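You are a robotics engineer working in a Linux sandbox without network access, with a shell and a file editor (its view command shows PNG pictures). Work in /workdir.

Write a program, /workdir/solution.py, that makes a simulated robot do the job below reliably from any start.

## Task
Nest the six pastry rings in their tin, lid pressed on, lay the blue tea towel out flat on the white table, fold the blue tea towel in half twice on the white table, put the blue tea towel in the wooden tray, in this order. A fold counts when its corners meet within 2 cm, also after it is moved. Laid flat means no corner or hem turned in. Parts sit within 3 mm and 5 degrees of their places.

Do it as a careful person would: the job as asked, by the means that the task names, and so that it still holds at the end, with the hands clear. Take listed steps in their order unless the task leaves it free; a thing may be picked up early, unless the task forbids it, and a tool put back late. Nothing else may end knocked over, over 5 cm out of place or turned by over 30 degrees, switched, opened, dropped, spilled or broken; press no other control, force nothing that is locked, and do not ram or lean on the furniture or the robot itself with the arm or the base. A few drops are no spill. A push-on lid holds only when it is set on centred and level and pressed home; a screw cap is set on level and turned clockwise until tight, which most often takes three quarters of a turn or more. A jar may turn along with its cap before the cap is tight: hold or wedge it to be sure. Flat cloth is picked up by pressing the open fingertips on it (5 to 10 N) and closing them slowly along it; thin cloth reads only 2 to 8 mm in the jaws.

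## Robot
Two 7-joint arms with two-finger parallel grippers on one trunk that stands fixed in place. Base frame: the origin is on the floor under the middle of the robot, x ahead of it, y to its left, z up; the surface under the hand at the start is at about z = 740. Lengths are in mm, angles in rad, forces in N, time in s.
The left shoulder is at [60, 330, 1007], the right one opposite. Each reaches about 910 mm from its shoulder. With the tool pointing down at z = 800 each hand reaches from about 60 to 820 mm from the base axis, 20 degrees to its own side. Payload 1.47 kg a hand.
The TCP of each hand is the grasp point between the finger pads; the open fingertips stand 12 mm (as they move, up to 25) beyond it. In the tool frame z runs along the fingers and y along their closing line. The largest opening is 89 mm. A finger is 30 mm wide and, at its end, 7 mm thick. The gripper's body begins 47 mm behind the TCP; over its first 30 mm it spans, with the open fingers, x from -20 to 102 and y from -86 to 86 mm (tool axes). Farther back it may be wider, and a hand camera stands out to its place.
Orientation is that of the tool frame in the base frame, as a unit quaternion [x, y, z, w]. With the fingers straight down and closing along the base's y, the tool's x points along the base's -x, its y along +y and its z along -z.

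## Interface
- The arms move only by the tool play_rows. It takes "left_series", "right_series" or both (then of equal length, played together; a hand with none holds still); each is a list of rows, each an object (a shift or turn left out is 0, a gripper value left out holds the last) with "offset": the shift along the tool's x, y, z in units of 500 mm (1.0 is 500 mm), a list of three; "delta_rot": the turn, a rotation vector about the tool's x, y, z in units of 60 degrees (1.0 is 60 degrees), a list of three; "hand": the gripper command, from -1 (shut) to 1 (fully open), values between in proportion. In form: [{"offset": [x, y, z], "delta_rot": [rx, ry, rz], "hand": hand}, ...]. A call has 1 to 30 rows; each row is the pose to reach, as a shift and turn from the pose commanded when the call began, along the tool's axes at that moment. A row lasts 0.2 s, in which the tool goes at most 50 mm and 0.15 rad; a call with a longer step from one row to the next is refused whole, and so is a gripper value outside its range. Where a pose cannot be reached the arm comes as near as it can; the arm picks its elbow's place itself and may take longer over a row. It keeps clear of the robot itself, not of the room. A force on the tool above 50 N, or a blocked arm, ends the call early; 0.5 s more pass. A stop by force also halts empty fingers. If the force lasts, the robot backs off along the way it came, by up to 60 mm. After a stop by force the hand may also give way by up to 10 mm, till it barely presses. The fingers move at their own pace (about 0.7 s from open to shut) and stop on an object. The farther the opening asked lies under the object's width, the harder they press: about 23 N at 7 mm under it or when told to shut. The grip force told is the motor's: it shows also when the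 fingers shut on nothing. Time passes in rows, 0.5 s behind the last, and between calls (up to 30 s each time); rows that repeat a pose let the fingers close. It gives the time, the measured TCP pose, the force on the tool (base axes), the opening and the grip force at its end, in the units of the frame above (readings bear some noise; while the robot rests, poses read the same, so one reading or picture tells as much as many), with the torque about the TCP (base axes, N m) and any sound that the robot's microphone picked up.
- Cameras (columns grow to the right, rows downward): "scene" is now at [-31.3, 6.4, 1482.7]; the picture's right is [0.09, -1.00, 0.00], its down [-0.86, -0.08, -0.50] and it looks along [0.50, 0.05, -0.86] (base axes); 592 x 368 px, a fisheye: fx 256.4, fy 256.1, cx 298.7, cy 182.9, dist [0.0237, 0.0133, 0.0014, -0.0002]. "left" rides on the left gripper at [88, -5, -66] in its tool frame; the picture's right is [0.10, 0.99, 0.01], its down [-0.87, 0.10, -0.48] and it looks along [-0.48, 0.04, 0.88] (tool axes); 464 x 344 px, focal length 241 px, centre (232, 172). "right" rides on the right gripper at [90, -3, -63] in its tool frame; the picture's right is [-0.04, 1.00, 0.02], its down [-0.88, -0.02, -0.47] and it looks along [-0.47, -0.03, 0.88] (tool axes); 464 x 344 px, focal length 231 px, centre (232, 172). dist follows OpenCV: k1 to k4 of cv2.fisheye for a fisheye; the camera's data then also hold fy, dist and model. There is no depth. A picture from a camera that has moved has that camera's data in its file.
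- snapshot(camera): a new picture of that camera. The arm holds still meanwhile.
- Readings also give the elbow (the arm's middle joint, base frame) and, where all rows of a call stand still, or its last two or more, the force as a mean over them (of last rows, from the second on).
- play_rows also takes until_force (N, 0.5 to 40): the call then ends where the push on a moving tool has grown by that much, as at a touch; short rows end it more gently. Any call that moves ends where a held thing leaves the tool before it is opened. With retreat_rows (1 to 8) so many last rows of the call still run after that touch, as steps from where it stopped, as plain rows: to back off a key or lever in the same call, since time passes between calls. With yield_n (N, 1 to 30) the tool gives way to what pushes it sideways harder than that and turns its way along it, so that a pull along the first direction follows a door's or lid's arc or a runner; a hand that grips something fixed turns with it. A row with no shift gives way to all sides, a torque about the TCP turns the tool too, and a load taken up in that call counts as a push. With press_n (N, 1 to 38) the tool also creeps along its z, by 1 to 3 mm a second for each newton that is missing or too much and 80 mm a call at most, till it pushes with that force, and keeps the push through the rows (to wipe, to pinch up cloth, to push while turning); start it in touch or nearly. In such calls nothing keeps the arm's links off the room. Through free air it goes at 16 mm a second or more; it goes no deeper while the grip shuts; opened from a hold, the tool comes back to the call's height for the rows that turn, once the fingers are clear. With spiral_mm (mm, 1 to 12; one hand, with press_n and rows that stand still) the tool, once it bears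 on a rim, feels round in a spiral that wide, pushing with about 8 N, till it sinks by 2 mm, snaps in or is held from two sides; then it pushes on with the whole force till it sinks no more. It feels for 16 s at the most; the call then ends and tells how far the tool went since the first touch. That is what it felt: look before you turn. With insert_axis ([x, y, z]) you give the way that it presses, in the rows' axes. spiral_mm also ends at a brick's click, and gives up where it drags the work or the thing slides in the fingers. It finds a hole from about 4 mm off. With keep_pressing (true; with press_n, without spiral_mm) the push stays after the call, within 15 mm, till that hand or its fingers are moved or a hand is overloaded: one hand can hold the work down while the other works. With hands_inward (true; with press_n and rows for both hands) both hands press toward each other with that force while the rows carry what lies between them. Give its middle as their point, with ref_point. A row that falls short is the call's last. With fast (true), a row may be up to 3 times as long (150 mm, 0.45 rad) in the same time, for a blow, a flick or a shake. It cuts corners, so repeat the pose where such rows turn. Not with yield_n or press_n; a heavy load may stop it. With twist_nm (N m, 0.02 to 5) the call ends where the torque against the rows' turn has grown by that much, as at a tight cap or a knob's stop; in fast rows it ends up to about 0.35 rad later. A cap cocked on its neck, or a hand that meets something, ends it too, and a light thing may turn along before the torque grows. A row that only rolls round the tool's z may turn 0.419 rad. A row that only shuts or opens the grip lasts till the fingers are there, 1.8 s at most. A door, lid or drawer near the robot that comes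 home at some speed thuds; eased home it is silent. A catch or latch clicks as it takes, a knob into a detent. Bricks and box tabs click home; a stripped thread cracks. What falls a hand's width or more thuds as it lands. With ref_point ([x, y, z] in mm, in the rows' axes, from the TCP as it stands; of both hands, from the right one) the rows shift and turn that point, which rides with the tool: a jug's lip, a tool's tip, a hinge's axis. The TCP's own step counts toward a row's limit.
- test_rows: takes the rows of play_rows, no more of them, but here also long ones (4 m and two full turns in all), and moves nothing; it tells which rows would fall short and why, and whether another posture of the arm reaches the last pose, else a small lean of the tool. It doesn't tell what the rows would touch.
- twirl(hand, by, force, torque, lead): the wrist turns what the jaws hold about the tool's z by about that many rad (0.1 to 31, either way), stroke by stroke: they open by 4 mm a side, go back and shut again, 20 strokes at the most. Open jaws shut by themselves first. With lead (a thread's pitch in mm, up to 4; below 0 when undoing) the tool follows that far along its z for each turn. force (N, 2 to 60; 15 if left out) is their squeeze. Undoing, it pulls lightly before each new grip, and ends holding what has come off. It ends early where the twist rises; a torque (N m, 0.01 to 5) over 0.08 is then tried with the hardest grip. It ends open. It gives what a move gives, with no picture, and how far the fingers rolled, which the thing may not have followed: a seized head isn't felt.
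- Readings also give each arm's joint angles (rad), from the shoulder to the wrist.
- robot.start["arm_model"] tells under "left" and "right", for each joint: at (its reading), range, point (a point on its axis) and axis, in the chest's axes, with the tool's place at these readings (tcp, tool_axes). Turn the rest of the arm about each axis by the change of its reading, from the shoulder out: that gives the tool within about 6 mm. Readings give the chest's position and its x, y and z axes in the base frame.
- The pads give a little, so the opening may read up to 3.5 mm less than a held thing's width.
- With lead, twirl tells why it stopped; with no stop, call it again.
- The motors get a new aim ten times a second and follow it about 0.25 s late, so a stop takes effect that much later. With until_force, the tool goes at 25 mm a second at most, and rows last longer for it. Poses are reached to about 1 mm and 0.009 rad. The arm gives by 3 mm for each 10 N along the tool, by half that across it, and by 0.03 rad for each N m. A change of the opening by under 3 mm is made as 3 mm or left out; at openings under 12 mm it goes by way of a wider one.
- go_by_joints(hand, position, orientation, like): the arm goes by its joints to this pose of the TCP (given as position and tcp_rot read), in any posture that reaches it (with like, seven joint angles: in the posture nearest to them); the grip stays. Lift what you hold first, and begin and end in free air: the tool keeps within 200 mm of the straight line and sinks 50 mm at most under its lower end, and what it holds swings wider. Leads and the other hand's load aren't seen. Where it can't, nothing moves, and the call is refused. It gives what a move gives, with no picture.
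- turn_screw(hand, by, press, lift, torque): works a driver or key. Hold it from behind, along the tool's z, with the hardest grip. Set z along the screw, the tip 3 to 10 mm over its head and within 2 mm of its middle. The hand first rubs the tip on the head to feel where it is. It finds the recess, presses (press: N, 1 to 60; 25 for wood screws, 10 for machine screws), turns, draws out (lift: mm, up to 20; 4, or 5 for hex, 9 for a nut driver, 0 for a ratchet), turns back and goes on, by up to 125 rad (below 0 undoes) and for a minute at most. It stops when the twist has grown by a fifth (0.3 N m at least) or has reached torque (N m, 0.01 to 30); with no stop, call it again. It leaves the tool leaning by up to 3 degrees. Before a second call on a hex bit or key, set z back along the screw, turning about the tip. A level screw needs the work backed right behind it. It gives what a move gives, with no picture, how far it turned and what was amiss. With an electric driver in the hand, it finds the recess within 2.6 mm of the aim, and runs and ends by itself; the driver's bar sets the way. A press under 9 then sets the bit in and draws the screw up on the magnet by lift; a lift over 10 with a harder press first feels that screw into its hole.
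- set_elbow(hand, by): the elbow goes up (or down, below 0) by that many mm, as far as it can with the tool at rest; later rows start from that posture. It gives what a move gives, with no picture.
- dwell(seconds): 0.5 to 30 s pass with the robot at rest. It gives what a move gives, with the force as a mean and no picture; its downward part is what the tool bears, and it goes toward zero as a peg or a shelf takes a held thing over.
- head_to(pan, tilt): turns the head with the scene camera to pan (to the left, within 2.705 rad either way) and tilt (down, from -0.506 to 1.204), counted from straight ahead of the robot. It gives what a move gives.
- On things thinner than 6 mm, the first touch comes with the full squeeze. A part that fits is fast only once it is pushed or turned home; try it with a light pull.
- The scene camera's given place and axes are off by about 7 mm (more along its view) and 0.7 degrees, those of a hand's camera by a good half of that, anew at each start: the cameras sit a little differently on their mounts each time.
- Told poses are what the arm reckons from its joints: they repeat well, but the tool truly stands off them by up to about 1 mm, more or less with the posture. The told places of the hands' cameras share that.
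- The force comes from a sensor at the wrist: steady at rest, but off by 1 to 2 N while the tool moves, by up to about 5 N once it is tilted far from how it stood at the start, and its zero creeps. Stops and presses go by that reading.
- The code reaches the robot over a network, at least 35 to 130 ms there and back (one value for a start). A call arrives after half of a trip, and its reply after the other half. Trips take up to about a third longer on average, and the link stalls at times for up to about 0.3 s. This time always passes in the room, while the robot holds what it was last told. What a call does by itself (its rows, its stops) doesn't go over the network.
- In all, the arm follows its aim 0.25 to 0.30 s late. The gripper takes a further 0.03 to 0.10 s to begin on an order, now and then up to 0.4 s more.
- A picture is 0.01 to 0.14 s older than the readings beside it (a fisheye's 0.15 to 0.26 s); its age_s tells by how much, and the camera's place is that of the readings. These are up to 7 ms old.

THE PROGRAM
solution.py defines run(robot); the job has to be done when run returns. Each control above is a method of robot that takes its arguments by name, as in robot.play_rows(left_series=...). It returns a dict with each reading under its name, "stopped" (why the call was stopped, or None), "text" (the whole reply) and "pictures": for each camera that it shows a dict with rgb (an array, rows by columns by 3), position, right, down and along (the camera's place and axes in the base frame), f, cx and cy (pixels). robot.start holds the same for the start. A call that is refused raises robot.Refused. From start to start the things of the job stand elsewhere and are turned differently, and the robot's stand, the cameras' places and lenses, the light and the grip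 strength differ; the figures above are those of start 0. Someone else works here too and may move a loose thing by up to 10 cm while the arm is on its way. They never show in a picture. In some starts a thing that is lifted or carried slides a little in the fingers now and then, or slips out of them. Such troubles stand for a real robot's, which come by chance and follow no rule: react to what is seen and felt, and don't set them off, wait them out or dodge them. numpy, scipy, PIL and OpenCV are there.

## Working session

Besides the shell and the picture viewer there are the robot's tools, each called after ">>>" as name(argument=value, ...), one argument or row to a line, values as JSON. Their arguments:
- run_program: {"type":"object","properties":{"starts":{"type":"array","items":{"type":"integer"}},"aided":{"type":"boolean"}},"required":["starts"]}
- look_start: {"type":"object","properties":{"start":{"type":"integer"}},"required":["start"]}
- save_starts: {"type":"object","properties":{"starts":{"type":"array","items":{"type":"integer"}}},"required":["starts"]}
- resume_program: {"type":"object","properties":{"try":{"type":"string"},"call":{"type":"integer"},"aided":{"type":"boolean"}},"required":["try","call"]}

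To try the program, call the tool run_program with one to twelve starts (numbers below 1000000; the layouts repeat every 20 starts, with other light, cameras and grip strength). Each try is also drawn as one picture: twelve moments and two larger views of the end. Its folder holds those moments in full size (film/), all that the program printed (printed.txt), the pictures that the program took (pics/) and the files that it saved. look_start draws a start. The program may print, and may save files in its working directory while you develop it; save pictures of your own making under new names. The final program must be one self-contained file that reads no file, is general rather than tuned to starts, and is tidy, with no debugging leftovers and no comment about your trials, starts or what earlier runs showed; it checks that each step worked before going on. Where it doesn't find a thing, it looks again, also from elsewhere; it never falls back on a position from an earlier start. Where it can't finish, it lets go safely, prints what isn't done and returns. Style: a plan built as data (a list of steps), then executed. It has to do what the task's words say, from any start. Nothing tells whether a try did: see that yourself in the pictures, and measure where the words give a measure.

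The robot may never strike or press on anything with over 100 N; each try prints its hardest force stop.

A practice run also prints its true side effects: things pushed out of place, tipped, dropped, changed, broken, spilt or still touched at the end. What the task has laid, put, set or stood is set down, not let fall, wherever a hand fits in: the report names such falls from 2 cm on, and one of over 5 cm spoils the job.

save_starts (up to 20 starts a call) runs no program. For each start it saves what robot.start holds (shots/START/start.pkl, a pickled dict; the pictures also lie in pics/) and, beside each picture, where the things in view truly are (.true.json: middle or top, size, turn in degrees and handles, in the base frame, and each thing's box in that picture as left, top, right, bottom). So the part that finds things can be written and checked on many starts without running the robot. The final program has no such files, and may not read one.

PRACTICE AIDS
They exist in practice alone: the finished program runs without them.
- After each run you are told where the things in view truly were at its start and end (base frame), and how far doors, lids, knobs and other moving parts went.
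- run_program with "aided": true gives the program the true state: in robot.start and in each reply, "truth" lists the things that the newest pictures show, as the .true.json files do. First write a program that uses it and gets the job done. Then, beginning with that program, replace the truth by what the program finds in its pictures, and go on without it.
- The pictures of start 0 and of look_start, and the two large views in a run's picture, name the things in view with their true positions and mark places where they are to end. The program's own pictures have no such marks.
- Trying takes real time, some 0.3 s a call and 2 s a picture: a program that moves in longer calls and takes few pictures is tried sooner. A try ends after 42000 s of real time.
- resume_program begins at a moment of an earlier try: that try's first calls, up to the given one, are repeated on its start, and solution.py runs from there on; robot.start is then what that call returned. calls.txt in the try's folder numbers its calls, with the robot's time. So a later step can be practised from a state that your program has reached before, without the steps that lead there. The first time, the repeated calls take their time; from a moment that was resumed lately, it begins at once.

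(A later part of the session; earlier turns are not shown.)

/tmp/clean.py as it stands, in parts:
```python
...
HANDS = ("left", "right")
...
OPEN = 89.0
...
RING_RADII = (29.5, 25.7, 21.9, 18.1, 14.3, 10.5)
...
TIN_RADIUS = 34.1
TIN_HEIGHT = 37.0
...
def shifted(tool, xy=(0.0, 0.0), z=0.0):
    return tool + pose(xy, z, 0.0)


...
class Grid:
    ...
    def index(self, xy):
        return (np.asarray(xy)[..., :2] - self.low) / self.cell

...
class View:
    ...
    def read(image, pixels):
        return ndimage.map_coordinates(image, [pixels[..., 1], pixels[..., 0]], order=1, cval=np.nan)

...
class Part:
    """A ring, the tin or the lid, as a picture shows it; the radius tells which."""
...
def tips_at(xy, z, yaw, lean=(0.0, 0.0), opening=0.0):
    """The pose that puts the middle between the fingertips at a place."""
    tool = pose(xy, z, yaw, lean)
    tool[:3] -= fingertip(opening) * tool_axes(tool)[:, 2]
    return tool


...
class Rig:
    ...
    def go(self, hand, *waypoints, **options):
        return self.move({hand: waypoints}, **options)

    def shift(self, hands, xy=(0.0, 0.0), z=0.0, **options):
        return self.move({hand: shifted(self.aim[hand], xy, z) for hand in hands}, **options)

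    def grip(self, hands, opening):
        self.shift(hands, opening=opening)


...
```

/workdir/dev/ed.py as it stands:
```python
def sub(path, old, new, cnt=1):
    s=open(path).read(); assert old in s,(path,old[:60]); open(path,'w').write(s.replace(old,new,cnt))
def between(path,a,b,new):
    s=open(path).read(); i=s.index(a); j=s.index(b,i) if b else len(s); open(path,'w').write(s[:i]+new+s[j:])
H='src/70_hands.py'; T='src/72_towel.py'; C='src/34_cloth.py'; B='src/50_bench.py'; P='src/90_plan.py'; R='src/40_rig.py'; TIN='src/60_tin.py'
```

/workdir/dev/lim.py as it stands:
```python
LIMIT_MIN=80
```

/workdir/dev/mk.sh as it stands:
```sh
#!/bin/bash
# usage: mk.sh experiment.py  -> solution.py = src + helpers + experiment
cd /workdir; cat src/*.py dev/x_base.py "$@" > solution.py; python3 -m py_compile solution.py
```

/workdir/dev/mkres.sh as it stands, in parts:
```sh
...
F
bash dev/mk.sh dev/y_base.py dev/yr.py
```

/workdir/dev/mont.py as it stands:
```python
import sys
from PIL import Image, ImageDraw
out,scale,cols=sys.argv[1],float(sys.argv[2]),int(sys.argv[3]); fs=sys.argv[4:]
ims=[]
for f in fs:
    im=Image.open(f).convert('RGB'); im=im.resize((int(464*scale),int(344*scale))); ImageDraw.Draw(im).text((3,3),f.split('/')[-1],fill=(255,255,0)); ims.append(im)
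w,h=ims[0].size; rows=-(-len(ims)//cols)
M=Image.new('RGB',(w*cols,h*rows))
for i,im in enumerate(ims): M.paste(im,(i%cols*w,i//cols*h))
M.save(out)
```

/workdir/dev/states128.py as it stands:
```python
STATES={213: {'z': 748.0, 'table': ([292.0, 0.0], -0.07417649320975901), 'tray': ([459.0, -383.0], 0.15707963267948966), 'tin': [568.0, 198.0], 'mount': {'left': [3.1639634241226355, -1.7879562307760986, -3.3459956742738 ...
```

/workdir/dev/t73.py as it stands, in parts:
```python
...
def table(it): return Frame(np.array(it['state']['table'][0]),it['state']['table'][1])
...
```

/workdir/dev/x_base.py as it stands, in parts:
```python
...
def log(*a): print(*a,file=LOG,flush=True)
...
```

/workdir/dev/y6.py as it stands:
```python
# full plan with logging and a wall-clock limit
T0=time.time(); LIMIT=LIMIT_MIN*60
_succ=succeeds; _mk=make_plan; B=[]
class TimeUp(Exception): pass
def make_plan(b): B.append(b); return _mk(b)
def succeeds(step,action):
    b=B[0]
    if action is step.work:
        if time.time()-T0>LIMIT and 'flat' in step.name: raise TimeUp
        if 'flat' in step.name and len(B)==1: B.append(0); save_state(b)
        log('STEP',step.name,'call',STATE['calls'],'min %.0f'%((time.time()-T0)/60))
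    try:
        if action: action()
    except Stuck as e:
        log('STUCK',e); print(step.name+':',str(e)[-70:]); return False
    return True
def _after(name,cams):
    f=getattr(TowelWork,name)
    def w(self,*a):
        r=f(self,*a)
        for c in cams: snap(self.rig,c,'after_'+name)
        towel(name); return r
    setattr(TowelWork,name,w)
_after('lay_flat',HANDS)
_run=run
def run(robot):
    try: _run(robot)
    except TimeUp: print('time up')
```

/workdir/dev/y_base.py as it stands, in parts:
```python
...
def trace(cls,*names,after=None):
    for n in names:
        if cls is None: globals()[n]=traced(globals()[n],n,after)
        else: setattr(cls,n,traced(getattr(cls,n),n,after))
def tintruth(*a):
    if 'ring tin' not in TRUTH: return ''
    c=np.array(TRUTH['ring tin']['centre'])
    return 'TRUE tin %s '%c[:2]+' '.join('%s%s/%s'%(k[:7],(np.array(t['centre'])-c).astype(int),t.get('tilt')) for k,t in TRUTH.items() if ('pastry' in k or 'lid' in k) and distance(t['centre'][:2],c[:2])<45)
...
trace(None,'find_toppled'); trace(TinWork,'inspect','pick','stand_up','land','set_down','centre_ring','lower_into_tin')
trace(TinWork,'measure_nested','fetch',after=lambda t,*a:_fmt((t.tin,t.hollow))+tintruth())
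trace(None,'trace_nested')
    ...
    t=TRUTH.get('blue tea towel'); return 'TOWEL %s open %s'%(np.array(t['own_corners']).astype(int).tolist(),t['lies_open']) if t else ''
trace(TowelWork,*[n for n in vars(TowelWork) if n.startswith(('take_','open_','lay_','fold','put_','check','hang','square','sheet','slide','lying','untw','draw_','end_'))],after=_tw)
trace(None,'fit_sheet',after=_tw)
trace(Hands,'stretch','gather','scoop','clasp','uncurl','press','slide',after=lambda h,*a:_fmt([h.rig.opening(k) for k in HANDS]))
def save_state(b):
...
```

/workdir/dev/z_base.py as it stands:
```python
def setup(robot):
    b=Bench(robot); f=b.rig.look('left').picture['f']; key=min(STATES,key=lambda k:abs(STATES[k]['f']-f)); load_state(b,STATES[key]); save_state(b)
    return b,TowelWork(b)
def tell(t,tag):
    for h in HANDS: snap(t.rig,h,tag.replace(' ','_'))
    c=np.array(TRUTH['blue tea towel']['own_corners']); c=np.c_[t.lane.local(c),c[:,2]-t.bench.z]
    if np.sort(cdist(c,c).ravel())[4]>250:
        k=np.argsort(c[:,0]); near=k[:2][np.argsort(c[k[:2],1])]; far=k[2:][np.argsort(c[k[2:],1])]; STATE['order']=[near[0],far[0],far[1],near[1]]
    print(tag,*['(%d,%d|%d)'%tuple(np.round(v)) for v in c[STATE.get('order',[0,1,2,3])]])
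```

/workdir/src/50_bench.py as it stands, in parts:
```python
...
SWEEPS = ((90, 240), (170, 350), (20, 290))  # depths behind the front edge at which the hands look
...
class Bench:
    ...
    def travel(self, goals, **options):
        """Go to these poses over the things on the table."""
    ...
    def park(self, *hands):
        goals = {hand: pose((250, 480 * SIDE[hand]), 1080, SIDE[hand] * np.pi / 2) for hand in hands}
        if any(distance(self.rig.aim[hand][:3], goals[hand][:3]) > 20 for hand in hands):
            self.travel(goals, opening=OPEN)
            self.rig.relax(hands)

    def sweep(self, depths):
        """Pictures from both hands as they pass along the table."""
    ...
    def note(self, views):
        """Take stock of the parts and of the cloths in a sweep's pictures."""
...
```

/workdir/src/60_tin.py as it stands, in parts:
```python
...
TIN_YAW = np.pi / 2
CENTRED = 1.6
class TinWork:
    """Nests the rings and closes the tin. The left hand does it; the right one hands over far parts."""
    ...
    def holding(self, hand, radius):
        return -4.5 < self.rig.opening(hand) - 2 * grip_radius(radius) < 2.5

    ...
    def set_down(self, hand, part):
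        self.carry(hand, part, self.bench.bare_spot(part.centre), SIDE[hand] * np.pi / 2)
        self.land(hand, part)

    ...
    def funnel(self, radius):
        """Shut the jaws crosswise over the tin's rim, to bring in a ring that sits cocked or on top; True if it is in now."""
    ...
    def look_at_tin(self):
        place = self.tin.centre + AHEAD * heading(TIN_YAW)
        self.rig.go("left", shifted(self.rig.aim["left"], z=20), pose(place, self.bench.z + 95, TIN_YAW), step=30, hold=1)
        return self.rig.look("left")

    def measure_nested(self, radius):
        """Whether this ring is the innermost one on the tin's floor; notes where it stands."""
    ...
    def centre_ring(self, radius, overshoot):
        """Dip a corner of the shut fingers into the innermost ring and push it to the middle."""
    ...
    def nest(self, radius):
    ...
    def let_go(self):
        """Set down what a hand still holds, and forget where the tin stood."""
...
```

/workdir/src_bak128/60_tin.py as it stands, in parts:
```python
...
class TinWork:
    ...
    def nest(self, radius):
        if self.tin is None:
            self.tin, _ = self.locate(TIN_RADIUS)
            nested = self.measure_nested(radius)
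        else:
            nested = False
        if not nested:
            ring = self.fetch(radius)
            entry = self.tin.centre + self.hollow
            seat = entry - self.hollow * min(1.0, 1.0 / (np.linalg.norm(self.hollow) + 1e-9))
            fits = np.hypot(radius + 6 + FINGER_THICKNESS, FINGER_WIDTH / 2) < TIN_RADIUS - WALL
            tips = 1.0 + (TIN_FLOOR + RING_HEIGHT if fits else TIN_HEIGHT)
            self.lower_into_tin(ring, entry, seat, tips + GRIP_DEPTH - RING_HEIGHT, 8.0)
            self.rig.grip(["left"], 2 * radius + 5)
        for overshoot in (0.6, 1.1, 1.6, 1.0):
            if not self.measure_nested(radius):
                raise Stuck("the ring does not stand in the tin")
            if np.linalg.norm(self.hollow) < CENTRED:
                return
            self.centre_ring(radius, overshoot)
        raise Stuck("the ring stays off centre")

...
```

```bash
cd /workdir && python - <<'E'
exec(open('dev/ed.py').read())
sub('dev/y_base.py',"'clasp','uncurl','press'","'clasp','arch','press'")
sub('dev/y_base.py',"'untw','draw_','end_'))]","'untw','draw_','end_','exam','uncurl','settle','trail'))]")
sub('dev/y_base.py',"trace(TinWork,'measure_nested','fetch',","trace(TinWork,'measure_nested','fetch','funnel',")
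E
sed -n 140,299p src/60_tin.py; ls; ls tries 2>/dev/null | tail -3; ls dev/*from* dev/f_* 2>/dev/null
```

```text
    def uncover(self, lid):
        """If the lid lies loose on the tin near where it was lost, put it back on the table."""
        bench = self.bench
        bench.park("right")
        for _ in range(3):
            bench.travel({"left": reaching("left", lid.centre + 15 * heading(TIN_YAW), bench.z + 125, TIN_YAW)}, opening=OPEN)
            lid = find_lid(self.rig.look("left"), Grid.around(lid.centre, 150, 0.7), bench.z + LID_SEAT + 3)
        if lid.score > 0.6:
            bench.parts = [lid, Part(lid.centre, TIN_RADIUS, lid.score)]
            self.pick("left", lid, self.grip_pose(LID_RADIUS, lid.centre, TIN_HEIGHT, TIN_YAW), 24)
            self.set_down("left", lid)

    def fetch(self, radius):
        """Bring a part over the tin in the left hand."""
        self.tin = self.tin or self.locate(TIN_RADIUS)[0]
        part, hand = self.locate(radius)
        self.pick(hand, part, self.grip_pose(radius, part.centre, 0, self.rig.aim[hand][3]))
        if hand == "right":
            self.set_down(hand, part)
            return self.fetch(radius)
        self.carry(hand, part, self.tin.centre + AHEAD * heading(TIN_YAW), TIN_YAW)
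        centre, score = trace_tin(self.rig.look(hand), self.tin.centre, self.bench.z, 4.0)
        if score < 0.37:
            self.set_down(hand, part)
            raise Stuck("the tin was no longer in its place")
        self.tin.centre = centre
        return part

    def lower_into_tin(self, part, entry, seat, lift, slack):
        """Let a part in at one place and down to another; False if it left the grip. If it jams, it is put back."""
        rig = self.rig
        over, inside, down = (self.grip_pose(part.radius, xy, height, TIN_YAW) for xy, height in
                              ((entry, TIN_HEIGHT + 5), (entry, max(lift, RING_HEIGHT - 2)), (seat, lift)))
        rig.go("left", shifted(over, z=3), step=25)
        rig.follow("left", 0.0)
        rig.go("left", over, inside, down, step=3, until_force=4)
        if not self.holding("left", part.radius):
            return False
        if rig.position("left")[2] > down[2] + slack:
            rig.go("left", shifted(over, z=3), step=20)
            self.set_down("left", part)
            raise Stuck("a part did not go into its place")
        self.bench.parts.remove(part)
        return True

    def funnel(self, radius):
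        """Shut the jaws crosswise over the tin's rim, to bring in a ring that sits cocked or on top; True if it is in now."""
        rig, top, widths = self.rig, self.bench.z + TIN_HEIGHT + 3, np.linspace(OPEN, 2 * radius - 3, 14)
        for yaw in (2 * TIN_YAW, TIN_YAW):
            jaws = [tips_at(self.tin.centre + self.hollow, top, yaw, opening=width) for width in widths]
            self.bench.travel({"left": shifted(jaws[0], z=35)}, opening=OPEN)
            if rig.go("left", jaws[0], step=4, until_force=4):
                rig.go("left", *jaws, opening=widths)
                rig.grip(["left"], 2 * radius + 8)
        return self.measure_nested(radius)

    def look_at_tin(self):
        place = self.tin.centre + AHEAD * heading(TIN_YAW)
        self.rig.go("left", shifted(self.rig.aim["left"], z=20), pose(place, self.bench.z + 95, TIN_YAW), step=30, hold=1)
        return self.rig.look("left")

    def measure_nested(self, radius):
        """Whether this ring is the innermost one on the tin's floor; notes where it stands."""
        view = self.look_at_tin()
        self.tin.centre, _ = trace_tin(view, self.tin.centre, self.bench.z, 5.0)
        traces = {size: trace_nested(view, self.tin.centre, size, self.bench.z + TIN_FLOOR)
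                  for size in RING_RADII if 0 <= size - radius < 5}
        centre, score = traces[radius]
        nested = score >= max(0.17, *(other for _, other in traces.values()))
        if nested:
            self.hollow = centre - self.tin.centre
        return nested

    def centre_ring(self, radius, overshoot):
        """Dip a corner of the shut fingers into the innermost ring and push it to the middle."""
        tilt, depth, ahead = 0.75, 3.0, heading(TIN_YAW)
        section = Frame(np.zeros(2), TIN_YAW).place(rectangle((2 * depth, 2 * FINGER_THICKNESS)))
        push = -unit(self.hollow)
        reach = overshoot + min(np.sqrt((corner @ push) ** 2 + (radius - WALL) ** 2 - corner @ corner) - corner @ push
                                for corner in section)

        def corner_at(offset, z):
            middle = self.tin.centre + offset + FINGER_WIDTH / 2 * np.cos(tilt) * -ahead
            top = self.bench.z + TIN_FLOOR + RING_HEIGHT
            return tips_at(middle, top + z + FINGER_WIDTH / 2 * np.sin(tilt), TIN_YAW, -tilt * ahead)

        self.rig.go("left", corner_at(self.hollow, 25), corner_at(self.hollow, 8), opening=0)
        self.rig.follow("left", 0.0)
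        self.rig.go("left", corner_at(self.hollow, -depth), corner_at(reach * push, -depth), step=2, until_force=4)
        self.rig.go("left", corner_at((reach - 1) * push, 25), step=15)

    def nest(self, radius):
        if self.tin is None:
            self.tin, _ = self.locate(TIN_RADIUS)
            nested = self.measure_nested(radius)
        else:
            nested = False
        if not nested:
            ring = self.fetch(radius)
            entry = self.tin.centre + self.hollow
            seat = entry - self.hollow * min(1.0, 1.0 / (np.linalg.norm(self.hollow) + 1e-9))
            fits = np.hypot(radius + 6 + FINGER_THICKNESS, FINGER_WIDTH / 2) < TIN_RADIUS - WALL
            tips = 1.0 + (TIN_FLOOR + RING_HEIGHT if fits else TIN_HEIGHT)
            self.lower_into_tin(ring, entry, seat, tips + GRIP_DEPTH - RING_HEIGHT, 8.0)
            self.rig.grip(["left"], 2 * radius + 5)
        for overshoot in (0.6, 1.1, 1.6, 1.0):
            if not (self.measure_nested(radius) or self.funnel(radius)):
                raise Stuck("the ring does not stand in the tin")
            if np.linalg.norm(self.hollow) < CENTRED:
                return
            self.centre_ring(radius, overshoot)
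        raise Stuck("the ring stays off centre")

    def close(self):
        if self.tin is None:
            self.nest(RING_RADII[-1])
        rig, lid = self.rig, self.fetch(LID_RADIUS)
        if not self.lower_into_tin(lid, self.tin.centre, self.tin.centre, LID_SEAT, 4.0):
            raise Stuck("the lid left the grip over the tin")
        for force in (14, 22, 30, 38, 38):
            rig.shift(["left"], hold=7, press_n=force)
            if "snap" in rig.now["text"]:
                break
        else:
            rig.shift(["left"], z=20, step=10)
            self.bench.parts.append(lid)
            self.set_down("left", lid)
            raise Stuck("the lid did not snap on")
        self.clear_lane()
        rig.grip(["left"], 45)
        rig.shift(["left"], z=60)

    def clear_lane(self):
        """Slide the closed tin a little aside if it leaves the towel too narrow a lane."""
        bench = self.bench
        bench.tin = self.tin
        lacking = min(TOWEL_WIDTH + 50 - np.subtract(*bench.lane_sides()), 36)
        if lacking > 5:
            self.tin.centre = self.tin.centre + lacking * bench.table.axes[1]
            self.rig.go("left", self.grip_pose(LID_RADIUS, self.tin.centre, LID_SEAT, TIN_YAW), step=3)

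    def let_go(self):
        """Set down what a hand still holds, and forget where the tin stood."""
        self.tin = None
        for hand in HANDS:
            if self.rig.now[f"{hand}_grasp_force"] > 5 and self.rig.opening(hand) > 10:
                self.rig.shift([hand], z=40)
                self.set_down(hand, Part(self.rig.position(hand)[:2], self.rig.opening(hand) / 2, 0.0))


def hand_for(part):
    near = distance(part.centre, SHOULDER["left"]) < EASY_REACH or part.centre[1] > 0
    return "left" if near or part.radius == TIN_RADIUS else "right"


def grip_radius(radius):
    return KNOB_RADIUS if radius == LID_RADIUS else radius


__pycache__
dev
pics
runs
shots
solution.py
src
src_bak057
src_bak065
src_bak075
src_bak083
src_bak085
src_bak095
src_bak100
src_bak102
src_bak108
src_bak110
src_bak111
src_bak113
src_bak114
src_bak128
start0
view
```

```bash
cd /workdir && ls runs | tail -14; sed -n 40,60p runs/*128*221*/calls.txt | cut -c1-200; cat runs/*128*221*/printed.txt | head; python -c "
exec(open('dev/states128.py').read()); print(STATES[221])"; sed -n 1,139p src/60_tin.py
```

```text
126_start203
127_start206
128_start212
128_start213
128_start214
128_start215
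128_start216
128_start217
128_start218
128_start219
128_start220
128_start221
128_start222
128_start223
40 60.9 s snapshot
41 66.8 s play_rows
42 66.8 s snapshot
43 68.4 s play_rows
44 70.0 s play_rows
45 71.5 s play_rows
46 72.7 s play_rows
47 78.6 s play_rows
48 78.6 s snapshot
49 79.6 s play_rows
50 80.0 s play_rows
51 81.2 s play_rows
52 81.2 s snapshot
53 82.9 s play_rows
54 82.9 s snapshot
55 84.9 s play_rows
56 84.9 s snapshot
57 87.1 s play_rows
58 87.1 s snapshot
59 90.4 s play_rows
60 94.2 s go_by_joints
nest the largest ring: a part left the grip over the tin
nest the largest ring: a part was not found
nest the largest ring: a part was not found
nest the largest ring: a part was not found
nest the largest ring: a part was not found
nest the largest ring: a part was not found
nest the largest ring: a part was not found
Not done: nest the largest ring; nest the large ring; nest the medium ring; nest the small ring; nest the very small ring; nest the smallest ring; press the lid on; lay the towel out flat; fold the towel in half; fold the towel in half again; put the towel in the tray; slide the tray back to its place
{'z': 740.0, 'table': ([212.0, 0.0], -0.06981317007977318), 'tray': ([425.0, -375.0], -0.10471975511965978), 'tin': [486.0, 218.0], 'mount': {'left': [-2.239795426084153, 0.5024107877957319, 0.577393362004959, 0.0009622292616624249, 0.0008871066275316787, 0.0014098626884766756], 'right': [3.443307087186371, -4.557385647919362, -3.9644983037053985, -0.0016170121059707755, -0.001669495886048203, -1.4679080258328415e-05]}, 'white': {'left': [185.0, 156.0, 124.5], 'right': [156.0, 143.0, 122.5]}, 'f': 254.5}
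# ---------------------------------------------------------------- the rings and the lid

GRIP_DEPTH = 9.0
CARRY = 45.0  # a carried part's lower edge, over the table
AHEAD = 50.0  # the TCP stands this far beyond a part that its camera looks at
TIN_YAW = np.pi / 2
CENTRED = 1.6


class TinWork:
    """Nests the rings and closes the tin. The left hand does it; the right one hands over far parts."""

    def __init__(self, bench):
        self.bench, self.rig = bench, bench.rig
        self.tin = None
        self.known = {}  # by radius: each part where it was first seen or last held
        self.lid_lifted = False
        self.hollow = np.zeros(2)  # the innermost ring's centre, from the tin's

    def grip_yaw(self, hand, part):
        """The yaw at which the fingers, and the camera's view, are freest of the part's neighbours."""
        half = grip_radius(part.radius)
        fingers = [(x, side * (half + y)) for x in (-15, 0, 15) for y in (2, 10, 22) for side in (1, -1)]
        yaws = np.array(yaw_choices(hand, part.centre, self.rig.aim[hand][3], np.pi / 12))
        room = self.bench.room([Frame(part.centre, yaw).place(fingers + [(-half - 30, 0)]) for yaw in yaws], part)
        room = np.minimum(room, 12)
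        return yaws[np.argmax(room.min(axis=1) + room.mean(axis=1) - np.abs(yaws - self.rig.aim[hand][3]))]

    def inspect(self, part):
        """Look at a part from close by: the part as it is now, and the hand that stands over it."""
        bench = self.bench
        for _ in range(3):
            hand = hand_for(part)
            yaw = TIN_YAW if part.radius == TIN_RADIUS else self.grip_yaw(hand, part)
            bench.park(OTHER[hand])
            bench.travel({hand: reaching(hand, part.centre + 0.7 * AHEAD * heading(yaw), bench.z + 90, yaw)}, opening=OPEN)
            expected = part
            seen = spot_parts(self.rig.look(hand), Grid.around(expected.centre, 150, 0.7), bench.z)
            part = min(seen, key=lambda other: distance(other.centre, expected.centre), default=None)
            bench.parts = distinct(seen + [old for old in bench.parts if distance(old.centre, expected.centre) > 55])
            if part is None or distance(part.centre, expected.centre) > 40:
                break
            if distance(part.centre, expected.centre) < 8 and part.radius == expected.radius and part in bench.parts:
                return part, hand
        return None, None

    def locate(self, radius):
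        """The part with this radius, and the hand over it; the table is searched again if it has gone."""
        bench = self.bench
        for part in sorted(bench.parts, key=lambda part: -part.score):
            self.known.setdefault(part.radius, part)
        for depths in (None, *SWEEPS):
            if depths:
                bench.park(*HANDS)
                views = bench.sweep(depths)
                bench.note(views)
                if all(part.radius != radius or part.score < 0.8 for part in bench.parts):
                    if radius in RING_RADII and radius in self.known:
                        self.stand_up(self.known[radius], views["left"] + views["right"])
                    elif radius == TIN_RADIUS and self.lid_lifted:
                        self.uncover(self.known[LID_RADIUS])
            tried = []
            for _ in range(4):
                likely = [part for part in bench.parts if abs(part.radius - radius) < 5
                          and (part.radius == LID_RADIUS) == (radius == LID_RADIUS)
                          and all(distance(part.centre, place) > 15 for place in tried)]
                if likely:
                    best = max(likely, key=lambda part: part.score - 0.15 * abs(part.radius - radius))
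                    tried.append(best.centre)
                    part, hand = self.inspect(best)
                    if part and part.radius == radius:
                        return part, hand
        raise Stuck("a part was not found")

    def holding(self, hand, radius):
        return -4.5 < self.rig.opening(hand) - 2 * grip_radius(radius) < 2.5

    def grip_pose(self, radius, xy, lift, yaw):
        """The pose that holds a part with its lower edge this far over the table."""
        tips = LID_HEIGHT + 4 if radius == LID_RADIUS else RING_HEIGHT - GRIP_DEPTH
        return tips_at(xy, self.bench.z + lift + tips, yaw, opening=2 * grip_radius(radius))

    def pick(self, hand, part, grip, gap=13.0):
        rig, width = self.rig, 2 * grip_radius(part.radius)
        self.known[part.radius] = part
        self.lid_lifted |= part.radius == LID_RADIUS
        rig.go(hand, shifted(grip, z=60), shifted(grip, z=GRIP_DEPTH + 16), step=25, opening=width + gap)
        if not rig.go(hand, grip, step=5, until_force=6):
            raise Stuck("the fingers met something beside a part")
        rig.grip([hand], width - 8)
        if not self.holding(hand, part.radius):
            rig.grip([hand], width + 13)
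        rig.go(hand, shifted(grip, z=CARRY), step=20)
        if not self.holding(hand, part.radius):
            raise Stuck("a part was not in the grip")

    def carry(self, hand, part, xy, yaw):
        """Carry a part low over the table, round the cloths and away from the edge."""
        bench, start, goal = self.bench, self.rig.aim[hand], self.grip_pose(part.radius, xy, CARRY, yaw)
        bends = Grid.around((start + goal) / 2, 180, 30).xy.reshape(-1, 2)
        ways = np.concatenate([np.linspace(start[:2], bends, 15), np.linspace(bends, goal[:2], 15)])
        gaps = bench.grid.sample(ndimage.distance_transform_edt(~bench.cloth) * bench.grid.cell, ways)
        crowded = np.maximum(part.radius + 25 - np.minimum(gaps, bench.table.local(ways)[..., 0]), 0).sum(axis=0)
        bend = (start + goal) / 2
        bend[:2] = bends[np.argmin(crowded + np.linalg.norm(np.diff(ways, axis=0), axis=-1).sum(axis=0))]
        arrived = self.rig.go(hand, bend, goal, step=30, hold=1)
        part.centre = self.rig.position(hand)[:2]
        if not (arrived and self.holding(hand, part.radius)):
            raise Stuck("a part did not arrive in the grip")

    def set_down(self, hand, part):
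        self.carry(hand, part, self.bench.bare_spot(part.centre), SIDE[hand] * np.pi / 2)
        self.land(hand, part)

    def land(self, hand, part):
        self.rig.shift([hand], z=-CARRY - 1, step=4, until_force=3)
        self.rig.grip([hand], 2 * grip_radius(part.radius) + 13)
        self.rig.shift([hand], z=60)

    def stand_up(self, ring, views):
        """If a ring lies on its side near where it was lost, take it with leaning fingers and swing it upright."""
        bench = self.bench
        for half, cell in ((160, 2.5), (8, 1.0)):
            places = Grid.around(ring.centre, half, cell).xy.reshape(-1, 2)
            free = (bench.room(places) > ring.radius - 5) & (bench.table.local(places)[:, 0] > 5)
            ring, axis = find_toppled(views, places[free], bench.z, ring.radius)
        if ring.score < 0.22:
            return
        hand, width = hand_for(ring), 2 * ring.radius
        yaw = min(yaw_choices(hand, ring.centre, axis),
                  key=lambda yaw: abs(distance(ring.centre - 100 * heading(yaw), SHOULDER[hand]) - 430))
        grip = tips_at(ring.centre - 2 * heading(yaw), bench.z + max(ring.radius - 8, 8), yaw, 0.38 * heading(yaw), width)
        bench.park(OTHER[hand])
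        bench.travel({hand: shifted(grip, z=70)}, opening=OPEN)
        self.pick(hand, ring, grip, 24)
        ring.centre, yaw = bench.bare_spot(ring.centre), SIDE[hand] * np.pi / 2
        bench.travel({hand: tips_at(ring.centre, bench.z + CARRY + 13, yaw, -heading(yaw), width)}, step=25)
        self.land(hand, ring)
        bench.parts.append(ring)
```

```bash
cd /workdir && cat > dev/z_funnel.py <<'E'
def run(robot):
    b,_=setup(robot); t=TinWork(b); t.tin=Part(b.tin.centre.copy(),TIN_RADIUS,1); b.parts=[t.tin]; radius=RING_RADII[0]
    b.rig.grip(['left'],2*radius+5)
    for overshoot in (0.6, 1.1, 1.6, 1.0):
        a=t.measure_nested(radius); print('nested',a,tintruth())
        if not a:
            a=t.funnel(radius); print('funnel',a,tintruth())
        if not a: continue
        if np.linalg.norm(t.hollow)<CENTRED: break
        t.centre_ring(radius,overshoot)
E
bash dev/mk.sh dev/y_base.py dev/states128.py dev/z_base.py dev/z_funnel.py
```

```text
(no output)
```

>>> resume_program(
  try="128_start221",
  call=50,
  aided=true,
)

```text
start 221: the program ran to its end; ended at 186 s after 50 calls; force stops 0; side effects: none; picture: runs/130_start221/film.png
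truly, at the start (base frame, mm): smallest pastry ring middle [216.0, -105.0, 755.0], turned 157.0 degrees; very small pastry ring middle [342.0, 108.0, 755.0], turned 133.0 degrees; small pastry ring middle [484.0, 111.0, 755.0], turned -119.0 degrees; medium pastry ring middle [306.0, -34.0, 755.0], turned 166.0 degrees; large pastry ring middle [354.0, 206.0, 755.0], turned -99.0 degrees; largest pastry ring middle [328.0, -202.0, 755.0], turned -94.0 degrees; tin lid middle [383.0, 297.0, 754.0], turned -33.0 degrees; blue tea towel middle [469.0, -25.0, 764.0], its own corners [[562.0, 70.0, 741.0], [576.0, -19.0, 741.0], [366.0, -115.0, 741.0], [527.0, 20.0, 783.0]], 18% lying open; white table top [580.0, 320.0, 740.0], turned -94.0 degrees; linen tray top [425.0, -375.0, 746.0], turned -96.0 degrees; ring tin middle [486.0, 218.0, 759.0], turned -150.0 degrees; wooden tray middle [425.0, -375.0, 755.0], turned -96.0 degrees; green t-shirt middle [484.0, 508.0, 768.0], its own corners (two of the hem, then the upper outer ends) [[531.0, 446.0, 741.0], [446.0, 490.0, 741.0], [551.0, 562.0, 741.0], [532.0, 521.0, 776.0]], the middle of its top edge [522.0, 530.0, 769.0], 22% lying open
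truly, at the end (base frame, mm): smallest pastry ring middle [216.0, -105.0, 755.0], turned 157.0 degrees; very small pastry ring middle [342.0, 108.0, 755.0], turned 133.0 degrees; small pastry ring middle [484.0, 111.0, 755.0], turned -119.0 degrees; medium pastry ring middle [306.0, -34.0, 755.0], turned 166.0 degrees; large pastry ring middle [354.0, 206.0, 755.0], turned -99.0 degrees; largest pastry ring middle [486.0, 213.0, 780.0], turned 106.0 degrees; tin lid middle [383.0, 297.0, 754.0], turned -33.0 degrees; blue tea towel middle [469.0, -25.0, 764.0], its own corners [[562.0, 70.0, 741.0], [576.0, -19.0, 741.0], [366.0, -115.0, 741.0], [527.0, 20.0, 783.0]], 18% lying open; white table top [580.0, 320.0, 740.0], turned -94.0 degrees; linen tray top [425.0, -375.0, 746.0], turned -96.0 degrees; ring tin middle [486.0, 213.0, 759.0], turned -151.0 degrees; green t-shirt middle [484.0, 508.0, 768.0], its own corners (two of the hem, then the upper outer ends) [[531.0, 446.0, 741.0], [446.0, 490.0, 741.0], [551.0, 562.0, 741.0], [532.0, 521.0, 776.0]], the middle of its top edge [522.0, 530.0, 769.0], 22% lying open; wooden tray middle [425.0, -375.0, 755.0], turned -96.0 degrees
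nested False TRUE tin [486. 218.] largest[ 0  0 22]/56
funnel False TRUE tin [485. 217.] largest[ 0  0 21]/54
nested False TRUE tin [485. 217.] largest[ 0  0 21]/54
funnel False TRUE tin [485. 216.] largest[ 0  0 21]/54
nested False TRUE tin [485. 216.] largest[ 0  0 21]/54
funnel False TRUE tin [485. 214.] largest[ 0  1 21]/54
nested False TRUE tin [485. 214.] largest[ 0  1 21]/54
funnel False TRUE tin [486. 213.] largest[ 0  0 21]/54
```

```bash
cd /workdir && ls runs | tail -3; head -30 runs/130_start221/log.txt | cut -c1-260; ls runs/130_start221/pics runs/128_start221/pics | head -60; cat dev/mm.sh
```

```text
128_start222
128_start223
130_start221
  #1 snap 1 left
STATE 1 {'z': 740.0, 'table': ([212.0, 0.0], -0.06981317007977318), 'tray': ([425.0, -375.0], -0.10471975511965978), 'tin': [486.0, 218.0], 'mount': {'left': [-2.239795426084153, 0.5024107877957319, 0.577393362004959, 0.0009622292616624249, 0.00088710662753167
  #2 play 1  t=81 real 0.6    ('l', [486.5, 219.7, 826.9], [0.4, 0.4, -0.1], 64.0)
  #3 play 4  t=82 real 0.8    ('l', [485.6, 268.7, 835.3], [0.5, 0.1, -0.1], 64.0)
  #4 snap 2 left
< trace_nested (., [486.0, 217.8], 29.50, 744.00) -> ([484.2, 222.1], 0.14) 
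< measure_nested (., 29.50) -> False (Part([486.0, 217.8] r34 1.00), [0.0, 0.0])TRUE tin [486. 218.] largest[ 0  0 22]/56
  #5 play 16  t=86 real 2.2    ('l', [485.5, 217.9, 827.0], [0.3, 0.1, 0.3], 88.8)
  #6 play 9 {'until_force': 4} t=89 real 1.6    ('l', [486.2, 217.7, 791.9], [0.1, 0.1, 0.0], 88.8)
  #7 play 14  t=93 real 2.3    ('l', [486.1, 218.3, 802.2], [0.2, 0.4, 0.0], 56.1)
  #8 play 1  t=94 real 1.0    ('l', [486.1, 218.3, 802.2], [0.2, 0.4, -0.1], 66.7)
  #9 play 17  t=98 real 2.2    ('l', [485.9, 218.1, 827.4], [0.3, 0.0, 0.0], 88.8)
  #10 play 9 {'until_force': 4} t=100 real 1.3    ('l', [485.7, 218.3, 792.3], [0.3, 0.3, 0.0], 88.8)
  #11 play 14  t=105 real 3.3    ('l', [486.0, 218.2, 802.4], [0.3, 0.3, -0.1], 58.4)
  #12 play 1  t=106 real 0.7    ('l', [486.0, 218.2, 802.3], [0.3, 0.2, -0.2], 66.7)
  #13 play 4  t=107 real 1.1    ('l', [485.2, 268.1, 835.1], [0.2, 0.1, -0.1], 66.7)
  #14 snap 3 left
< trace_nested (., [485.9, 217.2], 29.50, 744.00) -> ([484.0, 221.0], 0.16) 
< measure_nested (., 29.50) -> False (Part([485.9, 217.2] r34 1.00), [0.0, 0.0])TRUE tin [485. 217.] largest[ 0  0 21]/54
< funnel (., 29.50) -> False (Part([485.9, 217.2] r34 1.00), [0.0, 0.0])TRUE tin [485. 217.] largest[ 0  0 21]/54
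  #15 play 3  t=108 real 0.7    ('l', [485.7, 267.3, 835.6], [0.2, 0.1, 0.0], 66.7)
  #16 snap 4 left
< trace_nested (., [485.8, 217.2], 29.50, 744.00) -> ([484.3, 221.2], 0.16) 
< measure_nested (., 29.50) -> False (Part([485.8, 217.2] r34 1.00), [0.0, 0.0])TRUE tin [485. 217.] largest[ 0  0 21]/54
  #17 play 16  t=112 real 2.1    ('l', [486.0, 218.1, 826.9], [0.0, 0.1, 0.0], 88.8)
  #18 play 9 {'until_force': 4} t=115 real 1.6    ('l', [486.1, 217.1, 791.8], [0.3, 0.3, 0.1], 88.8)
  #19 play 14  t=119 real 2.4    ('l', [485.5, 217.5, 801.7], [0.2, 0.1, 0.0], 55.4)
  #20 play 1  t=120 real 0.8    ('l', [485.6, 217.6, 801.7], [0.2, 0.1, -0.1], 66.7)
  #21 play 17  t=124 real 2.3    ('l', [485.9, 217.0, 826.7], [0.4, -0.1, -0.5], 88.8)
  #22 play 9 {'until_force': 4} t=126 real 1.4    ('l', [486.0, 216.9, 792.6], [0.2, 0.1, -0.1], 88.8)
runs/128_start221/pics:
000_left.json
000_left.png
000_right.json
000_right.png
000_scene.json
000_scene.png
006_scene.json
006_scene.png
007_scene.json
007_scene.png
009_right.json
009_right.png
012_left.json
012_left.png
013_right.json
013_right.png
015_left.json
015_left.png
016_right.json
016_right.png
018_left.json
018_left.png
019_right.json
019_right.png
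022_left.json
022_left.png
023_right.json
023_right.png
025_left.json
025_left.png
026_right.json
026_right.png
028_left.json
028_left.png
029_right.json
029_right.png
032_left.json
032_left.png
033_right.json
033_right.png
046_left.json
046_left.png
048_left.json
048_left.png
051_left.json
051_left.png
059_left.json
059_left.png
063_left.json
063_left.png
065_left.json
065_left.png
068_left.json
068_left.png
070_left.json
070_left.png
077_left.json
077_left.png
078_right.json
#!/bin/bash
# mm.sh run_start scale cols 012L 013R ...
r=$1; sc=$2; co=$3; shift 3; P=runs/${r%_*}_start${r#*_}/pics; fs=""
for a in "$@"; do fs="$fs $P/$(echo $a | sed 's/L$/_left/; s/R$/_right/; s/S$/_scene/').png"; done
python dev/mont.py view/m.png $sc $co $fs
```

```bash
cd /workdir && ls runs/130_start221/pics | grep png | head -8; P=runs/130_start221/pics; python dev/mont.py view/m.png 1.3 2 $(ls $P/*left.png | sed -n 2,5p)
```

```text
063_left.png
066_left.png
080_left.png
082_left.png
096_left.png
098_left.png
111_left.png
113_left.png
```

View /workdir/view/m.png

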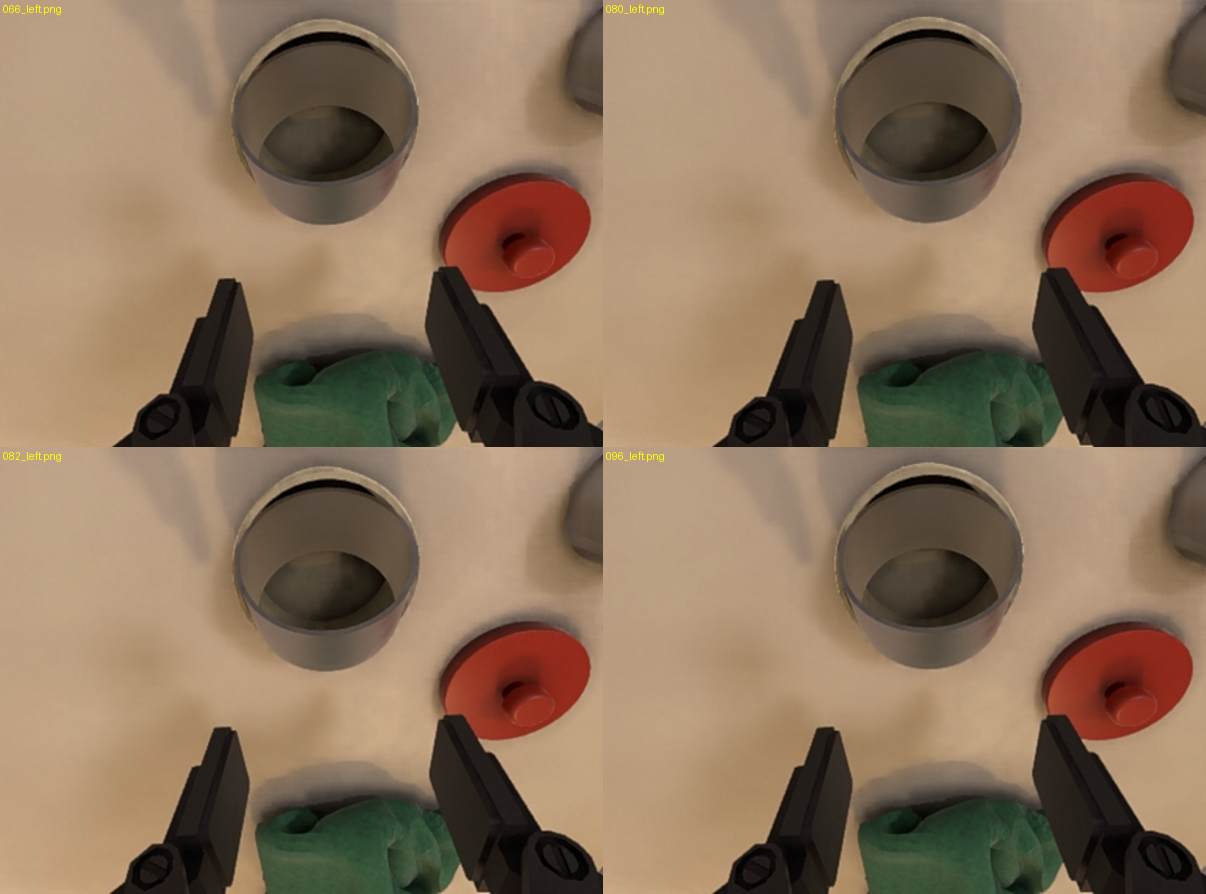

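```bash
cd /workdir && python - <<'E'
exec(open('dev/ed.py').read())
s=open('src/60_tin.py').read()
a=s.index('    def funnel('); b=s.index('    def look_at_tin(')
s=s[:a]+'''    def fish_out(self, radius):
        """If a ring sticks up over the tin's rim, cocked or on top of the others, put it back on the table."""
        rig, widths = self.rig, np.linspace(OPEN, 2 * radius - 8, 14)
        for yaw in (TIN_YAW, 2 * TIN_YAW):
            jaws = [tips_at(self.tin.centre, self.bench.z + TIN_HEIGHT + 2, yaw, opening=width) for width in widths]
            self.bench.travel({"left": shifted(jaws[0], z=45)}, opening=OPEN)
            if rig.go("left", jaws[0], step=4, until_force=4):
                rig.go("left", *jaws, opening=widths)
            rig.shift(["left"], z=55, step=10)
            if self.holding("left", radius):
                self.bench.parts.append(Part(self.tin.centre, radius, 1.0))
                return self.set_down("left", self.bench.parts[-1])

'''+s[b:]
open('src/60_tin.py','w').write(s)
sub('src/60_tin.py','''            if not (self.measure_nested(radius) or self.funnel(radius)):
''','''            if not self.measure_nested(radius):
                self.fish_out(radius)
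''')
sub('dev/y_base.py',"'funnel'","'fish_out'")
E
grep -n "def bare_spot" -A14 src/50_bench.py; grep -n "def __init__" -A14 src/50_bench.py
cat > dev/z_funnel.py <<'E'
def run(robot):
    b,_=setup(robot); t=TinWork(b); radius=RING_RADII[0]
    b.rig.grip(['left'],2*radius+5); b.park(*HANDS); b.note(b.sweep(SWEEPS[0]))
    for k in range(3):
        try: t.nest(radius); print('ok',tintruth()); break
        except Stuck as e: print(e,tintruth()); t.let_go()
E
bash dev/mk.sh dev/y_base.py dev/states128.py dev/z_base.py dev/z_funnel.py
```

```text
86:    def bare_spot(self, near):
87-        """A free place on the table that both hands reach."""
88-        xy = self.grid.xy.reshape(-1, 2)
89-        stretch = np.max([np.linalg.norm(xy - SHOULDER[hand], axis=1) for hand in HANDS], axis=0)
90-        room = np.minimum(self.room(xy), self.table.local(xy)[:, 0] - 10)
91-        effort = 0.05 * np.linalg.norm(xy - near, axis=1) + np.maximum(stretch - EASY_REACH + 20, 0)
92-        return xy[np.argmax(np.minimum(room, 70) - effort)]
93-
94-    def touch_table(self):
95-        rig, spot = self.rig, self.bare_spot(self.table.place((150, 0)))
96-        self.park("right")
97-        self.travel({"left": tips_at(spot, self.z + 30, np.pi / 2)}, opening=0)
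98-        for rise, step in ((0, 2.5), (4, 1.0)):
99-            rig.shift(["left"], z=rise)
100-            if rig.go("left", tips_at(spot, self.z - 25, np.pi / 2), step=step, until_force=3):
11:    def __init__(self, robot):
12-        self.rig = Rig(robot)
13-        self.z = ROUGH_TABLE_Z
14-        self.grid = Grid((150, -750), (1050, 750), 5.0)
15-        self.cloth = np.zeros(self.grid.shape, bool)
16-        self.table = self.tray = self.tin = None
17-        self.parts = []
18-
19-    def travel(self, goals, **options):
20-        """Go to these poses over the things on the table."""
21-        ways = {}
22-        for hand, goal in goals.items():
23-            ways[hand] = np.array([self.rig.aim[hand], goal, goal])
24-            ways[hand][:2, [0, 2]] = np.maximum(ways[hand][:2, [0, 2]], (TRUNK_ROOM, self.z + CLEAR))
25-        if not self.rig.move(ways, **options):
```

>>> resume_program(
  try="128_start221",
  call=50,
  aided=true,
)

```text
start 221: the program ran to its end; ended at 406 s after 280 calls; force stops 0; side effects: none; picture: runs/131_start221/film.png
truly, at the start (base frame, mm): smallest pastry ring middle [216.0, -105.0, 755.0], turned 157.0 degrees; very small pastry ring middle [342.0, 108.0, 755.0], turned 133.0 degrees; small pastry ring middle [484.0, 111.0, 755.0], turned -119.0 degrees; medium pastry ring middle [306.0, -34.0, 755.0], turned 166.0 degrees; large pastry ring middle [354.0, 206.0, 755.0], turned -99.0 degrees; largest pastry ring middle [328.0, -202.0, 755.0], turned -94.0 degrees; tin lid middle [383.0, 297.0, 754.0], turned -33.0 degrees; blue tea towel middle [469.0, -25.0, 764.0], its own corners [[562.0, 70.0, 741.0], [576.0, -19.0, 741.0], [366.0, -115.0, 741.0], [527.0, 20.0, 783.0]],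 18% lying open; white table top [580.0, 320.0, 740.0], turned -94.0 degrees; linen tray top [425.0, -375.0, 746.0], turned -96.0 degrees; ring tin middle [486.0, 218.0, 759.0], turned -150.0 degrees; wooden tray middle [425.0, -375.0, 755.0], turned -96.0 degrees; green t-shirt middle [484.0, 508.0, 768.0], its own corners (two of the hem, then the upper outer ends) [[531.0, 446.0, 741.0], [446.0, 490.0, 741.0], [551.0, 562.0, 741.0], [532.0, 521.0, 776.0]], the middle of its top edge [522.0, 530.0, 769.0], 22% lying open
truly, at the end (base frame, mm): smallest pastry ring middle [216.0, -105.0, 755.0], turned 157.0 degrees; very small pastry ring middle [342.0, 108.0, 755.0], turned 133.0 degrees; small pastry ring middle [484.0, 111.0, 755.0], turned -119.0 degrees; medium pastry ring middle [306.0, -34.0, 755.0], turned 166.0 degrees; large pastry ring middle [354.0, 206.0, 755.0], turned -99.0 degrees; largest pastry ring middle [486.0, 218.0, 781.0], turned 108.0 degrees; tin lid middle [383.0, 297.0, 754.0], turned -33.0 degrees; blue tea towel middle [469.0, -25.0, 764.0], its own corners [[562.0, 70.0, 741.0], [576.0, -19.0, 741.0], [366.0, -115.0, 741.0], [527.0, 20.0, 783.0]], 18% lying open; white table top [580.0, 320.0, 740.0], turned -94.0 degrees; linen tray top [425.0, -375.0, 746.0], turned -96.0 degrees; ring tin middle [486.0, 218.0, 759.0], turned -150.0 degrees; green t-shirt middle [484.0, 508.0, 768.0], its own corners (two of the hem, then the upper outer ends) [[531.0, 446.0, 741.0], [446.0, 490.0, 741.0], [551.0, 562.0, 741.0], [532.0, 521.0, 776.0]], the middle of its top edge [522.0, 530.0, 769.0], 22% lying open; wooden tray middle [425.0, -375.0, 755.0], turned -96.0 degrees
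a part was not found TRUE tin [486. 218.] largest[ 0  0 22]/56
a part was not found TRUE tin [486. 218.] largest[ 0  0 22]/56
a part was not found TRUE tin [486. 218.] largest[ 0  0 22]/56
```

```bash
cd /workdir && cat > dev/z_funnel.py <<'E'
def run(robot):
    b,_=setup(robot); t=TinWork(b); radius=RING_RADII[0]
    b.rig.grip(['left'],2*radius+5); b.park(*HANDS); b.note(b.sweep(SWEEPS[0]))
    t.tin=Part(b.tin.centre.copy(),TIN_RADIUS,1); b.parts.append(t.tin); b.park('right')
    t.fish_out(radius); t.let_go()
    for k in range(1):
        try: t.nest(radius); print('ok',tintruth()); break
        except Stuck as e: print(e,tintruth()); t.let_go()
E
bash dev/mk.sh dev/y_base.py dev/states128.py dev/z_base.py dev/z_funnel.py
```

```text
(no output)
```

>>> resume_program(
  try="128_start221",
  call=50,
  aided=true,
)

```text
start 221: the program ran to its end; ended at 147 s after 52 calls; force stops 0; side effects: none; picture: runs/132_start221/film.png
truly, at the start (base frame, mm): smallest pastry ring middle [216.0, -105.0, 755.0], turned 157.0 degrees; very small pastry ring middle [342.0, 108.0, 755.0], turned 133.0 degrees; small pastry ring middle [484.0, 111.0, 755.0], turned -119.0 degrees; medium pastry ring middle [306.0, -34.0, 755.0], turned 166.0 degrees; large pastry ring middle [354.0, 206.0, 755.0], turned -99.0 degrees; largest pastry ring middle [328.0, -202.0, 755.0], turned -94.0 degrees; tin lid middle [383.0, 297.0, 754.0], turned -33.0 degrees; blue tea towel middle [469.0, -25.0, 764.0], its own corners [[562.0, 70.0, 741.0], [576.0, -19.0, 741.0], [366.0, -115.0, 741.0], [527.0, 20.0, 783.0]], 18% lying open; white table top [580.0, 320.0, 740.0], turned -94.0 degrees; linen tray top [425.0, -375.0, 746.0], turned -96.0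 degrees; ring tin middle [486.0, 218.0, 759.0], turned -150.0 degrees; wooden tray middle [425.0, -375.0, 755.0], turned -96.0 degrees; green t-shirt middle [484.0, 508.0, 768.0], its own corners (two of the hem, then the upper outer ends) [[531.0, 446.0, 741.0], [446.0, 490.0, 741.0], [551.0, 562.0, 741.0], [532.0, 521.0, 776.0]], the middle of its top edge [522.0, 530.0, 769.0], 22% lying open
truly, at the end (base frame, mm): smallest pastry ring middle [216.0, -105.0, 755.0], turned 157.0 degrees; very small pastry ring middle [342.0, 108.0, 755.0], turned 133.0 degrees; small pastry ring middle [484.0, 111.0, 755.0], turned -119.0 degrees; medium pastry ring middle [306.0, -34.0, 755.0], turned 166.0 degrees; large pastry ring middle [354.0, 206.0, 755.0], turned -99.0 degrees; largest pastry ring middle [486.0, 218.0, 759.0], turned 85.0 degrees; tin lid middle [383.0, 297.0, 754.0], turned -33.0 degrees; blue tea towel middle [469.0, -25.0, 764.0], its own corners [[562.0, 70.0, 741.0], [576.0, -19.0, 741.0], [366.0, -115.0, 741.0], [527.0, 20.0, 783.0]], 18% lying open; white table top [580.0, 320.0, 740.0], turned -94.0 degrees; linen tray top [425.0, -375.0, 746.0], turned -96.0 degrees; ring tin middle [485.0, 218.0, 759.0], turned -150.0 degrees; green t-shirt middle [484.0, 508.0, 768.0], its own corners (two of the hem, then the upper outer ends) [[531.0, 446.0, 741.0], [446.0, 490.0, 741.0], [551.0, 562.0, 741.0], [532.0, 521.0, 776.0]], the middle of its top edge [522.0, 530.0, 769.0], 22% lying open; wooden tray middle [425.0, -375.0, 755.0], turned -96.0 degrees
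ok TRUE tin [485. 218.] largest[1 0 0]/0
```

```bash
cd /workdir && cat > dev/v_settle.py <<'E'
_run_v=run
def run(robot):
    global SETTLE
    k=int(abs(robot.start['left_position'][0])*10+abs(robot.start['pictures']['left']['f'])*10)%3
    SETTLE=((12,32,20),(12,44,26),(12,56,34))[k]; print('SETTLE',SETTLE); log('SETTLE',SETTLE)
    _run_v(robot)
_after('settle',['right']); _after('uncurl',HANDS)
E
bash dev/mk.sh dev/y_base.py dev/lim.py dev/y6.py dev/v_settle.py
```

```text
(no output)
```

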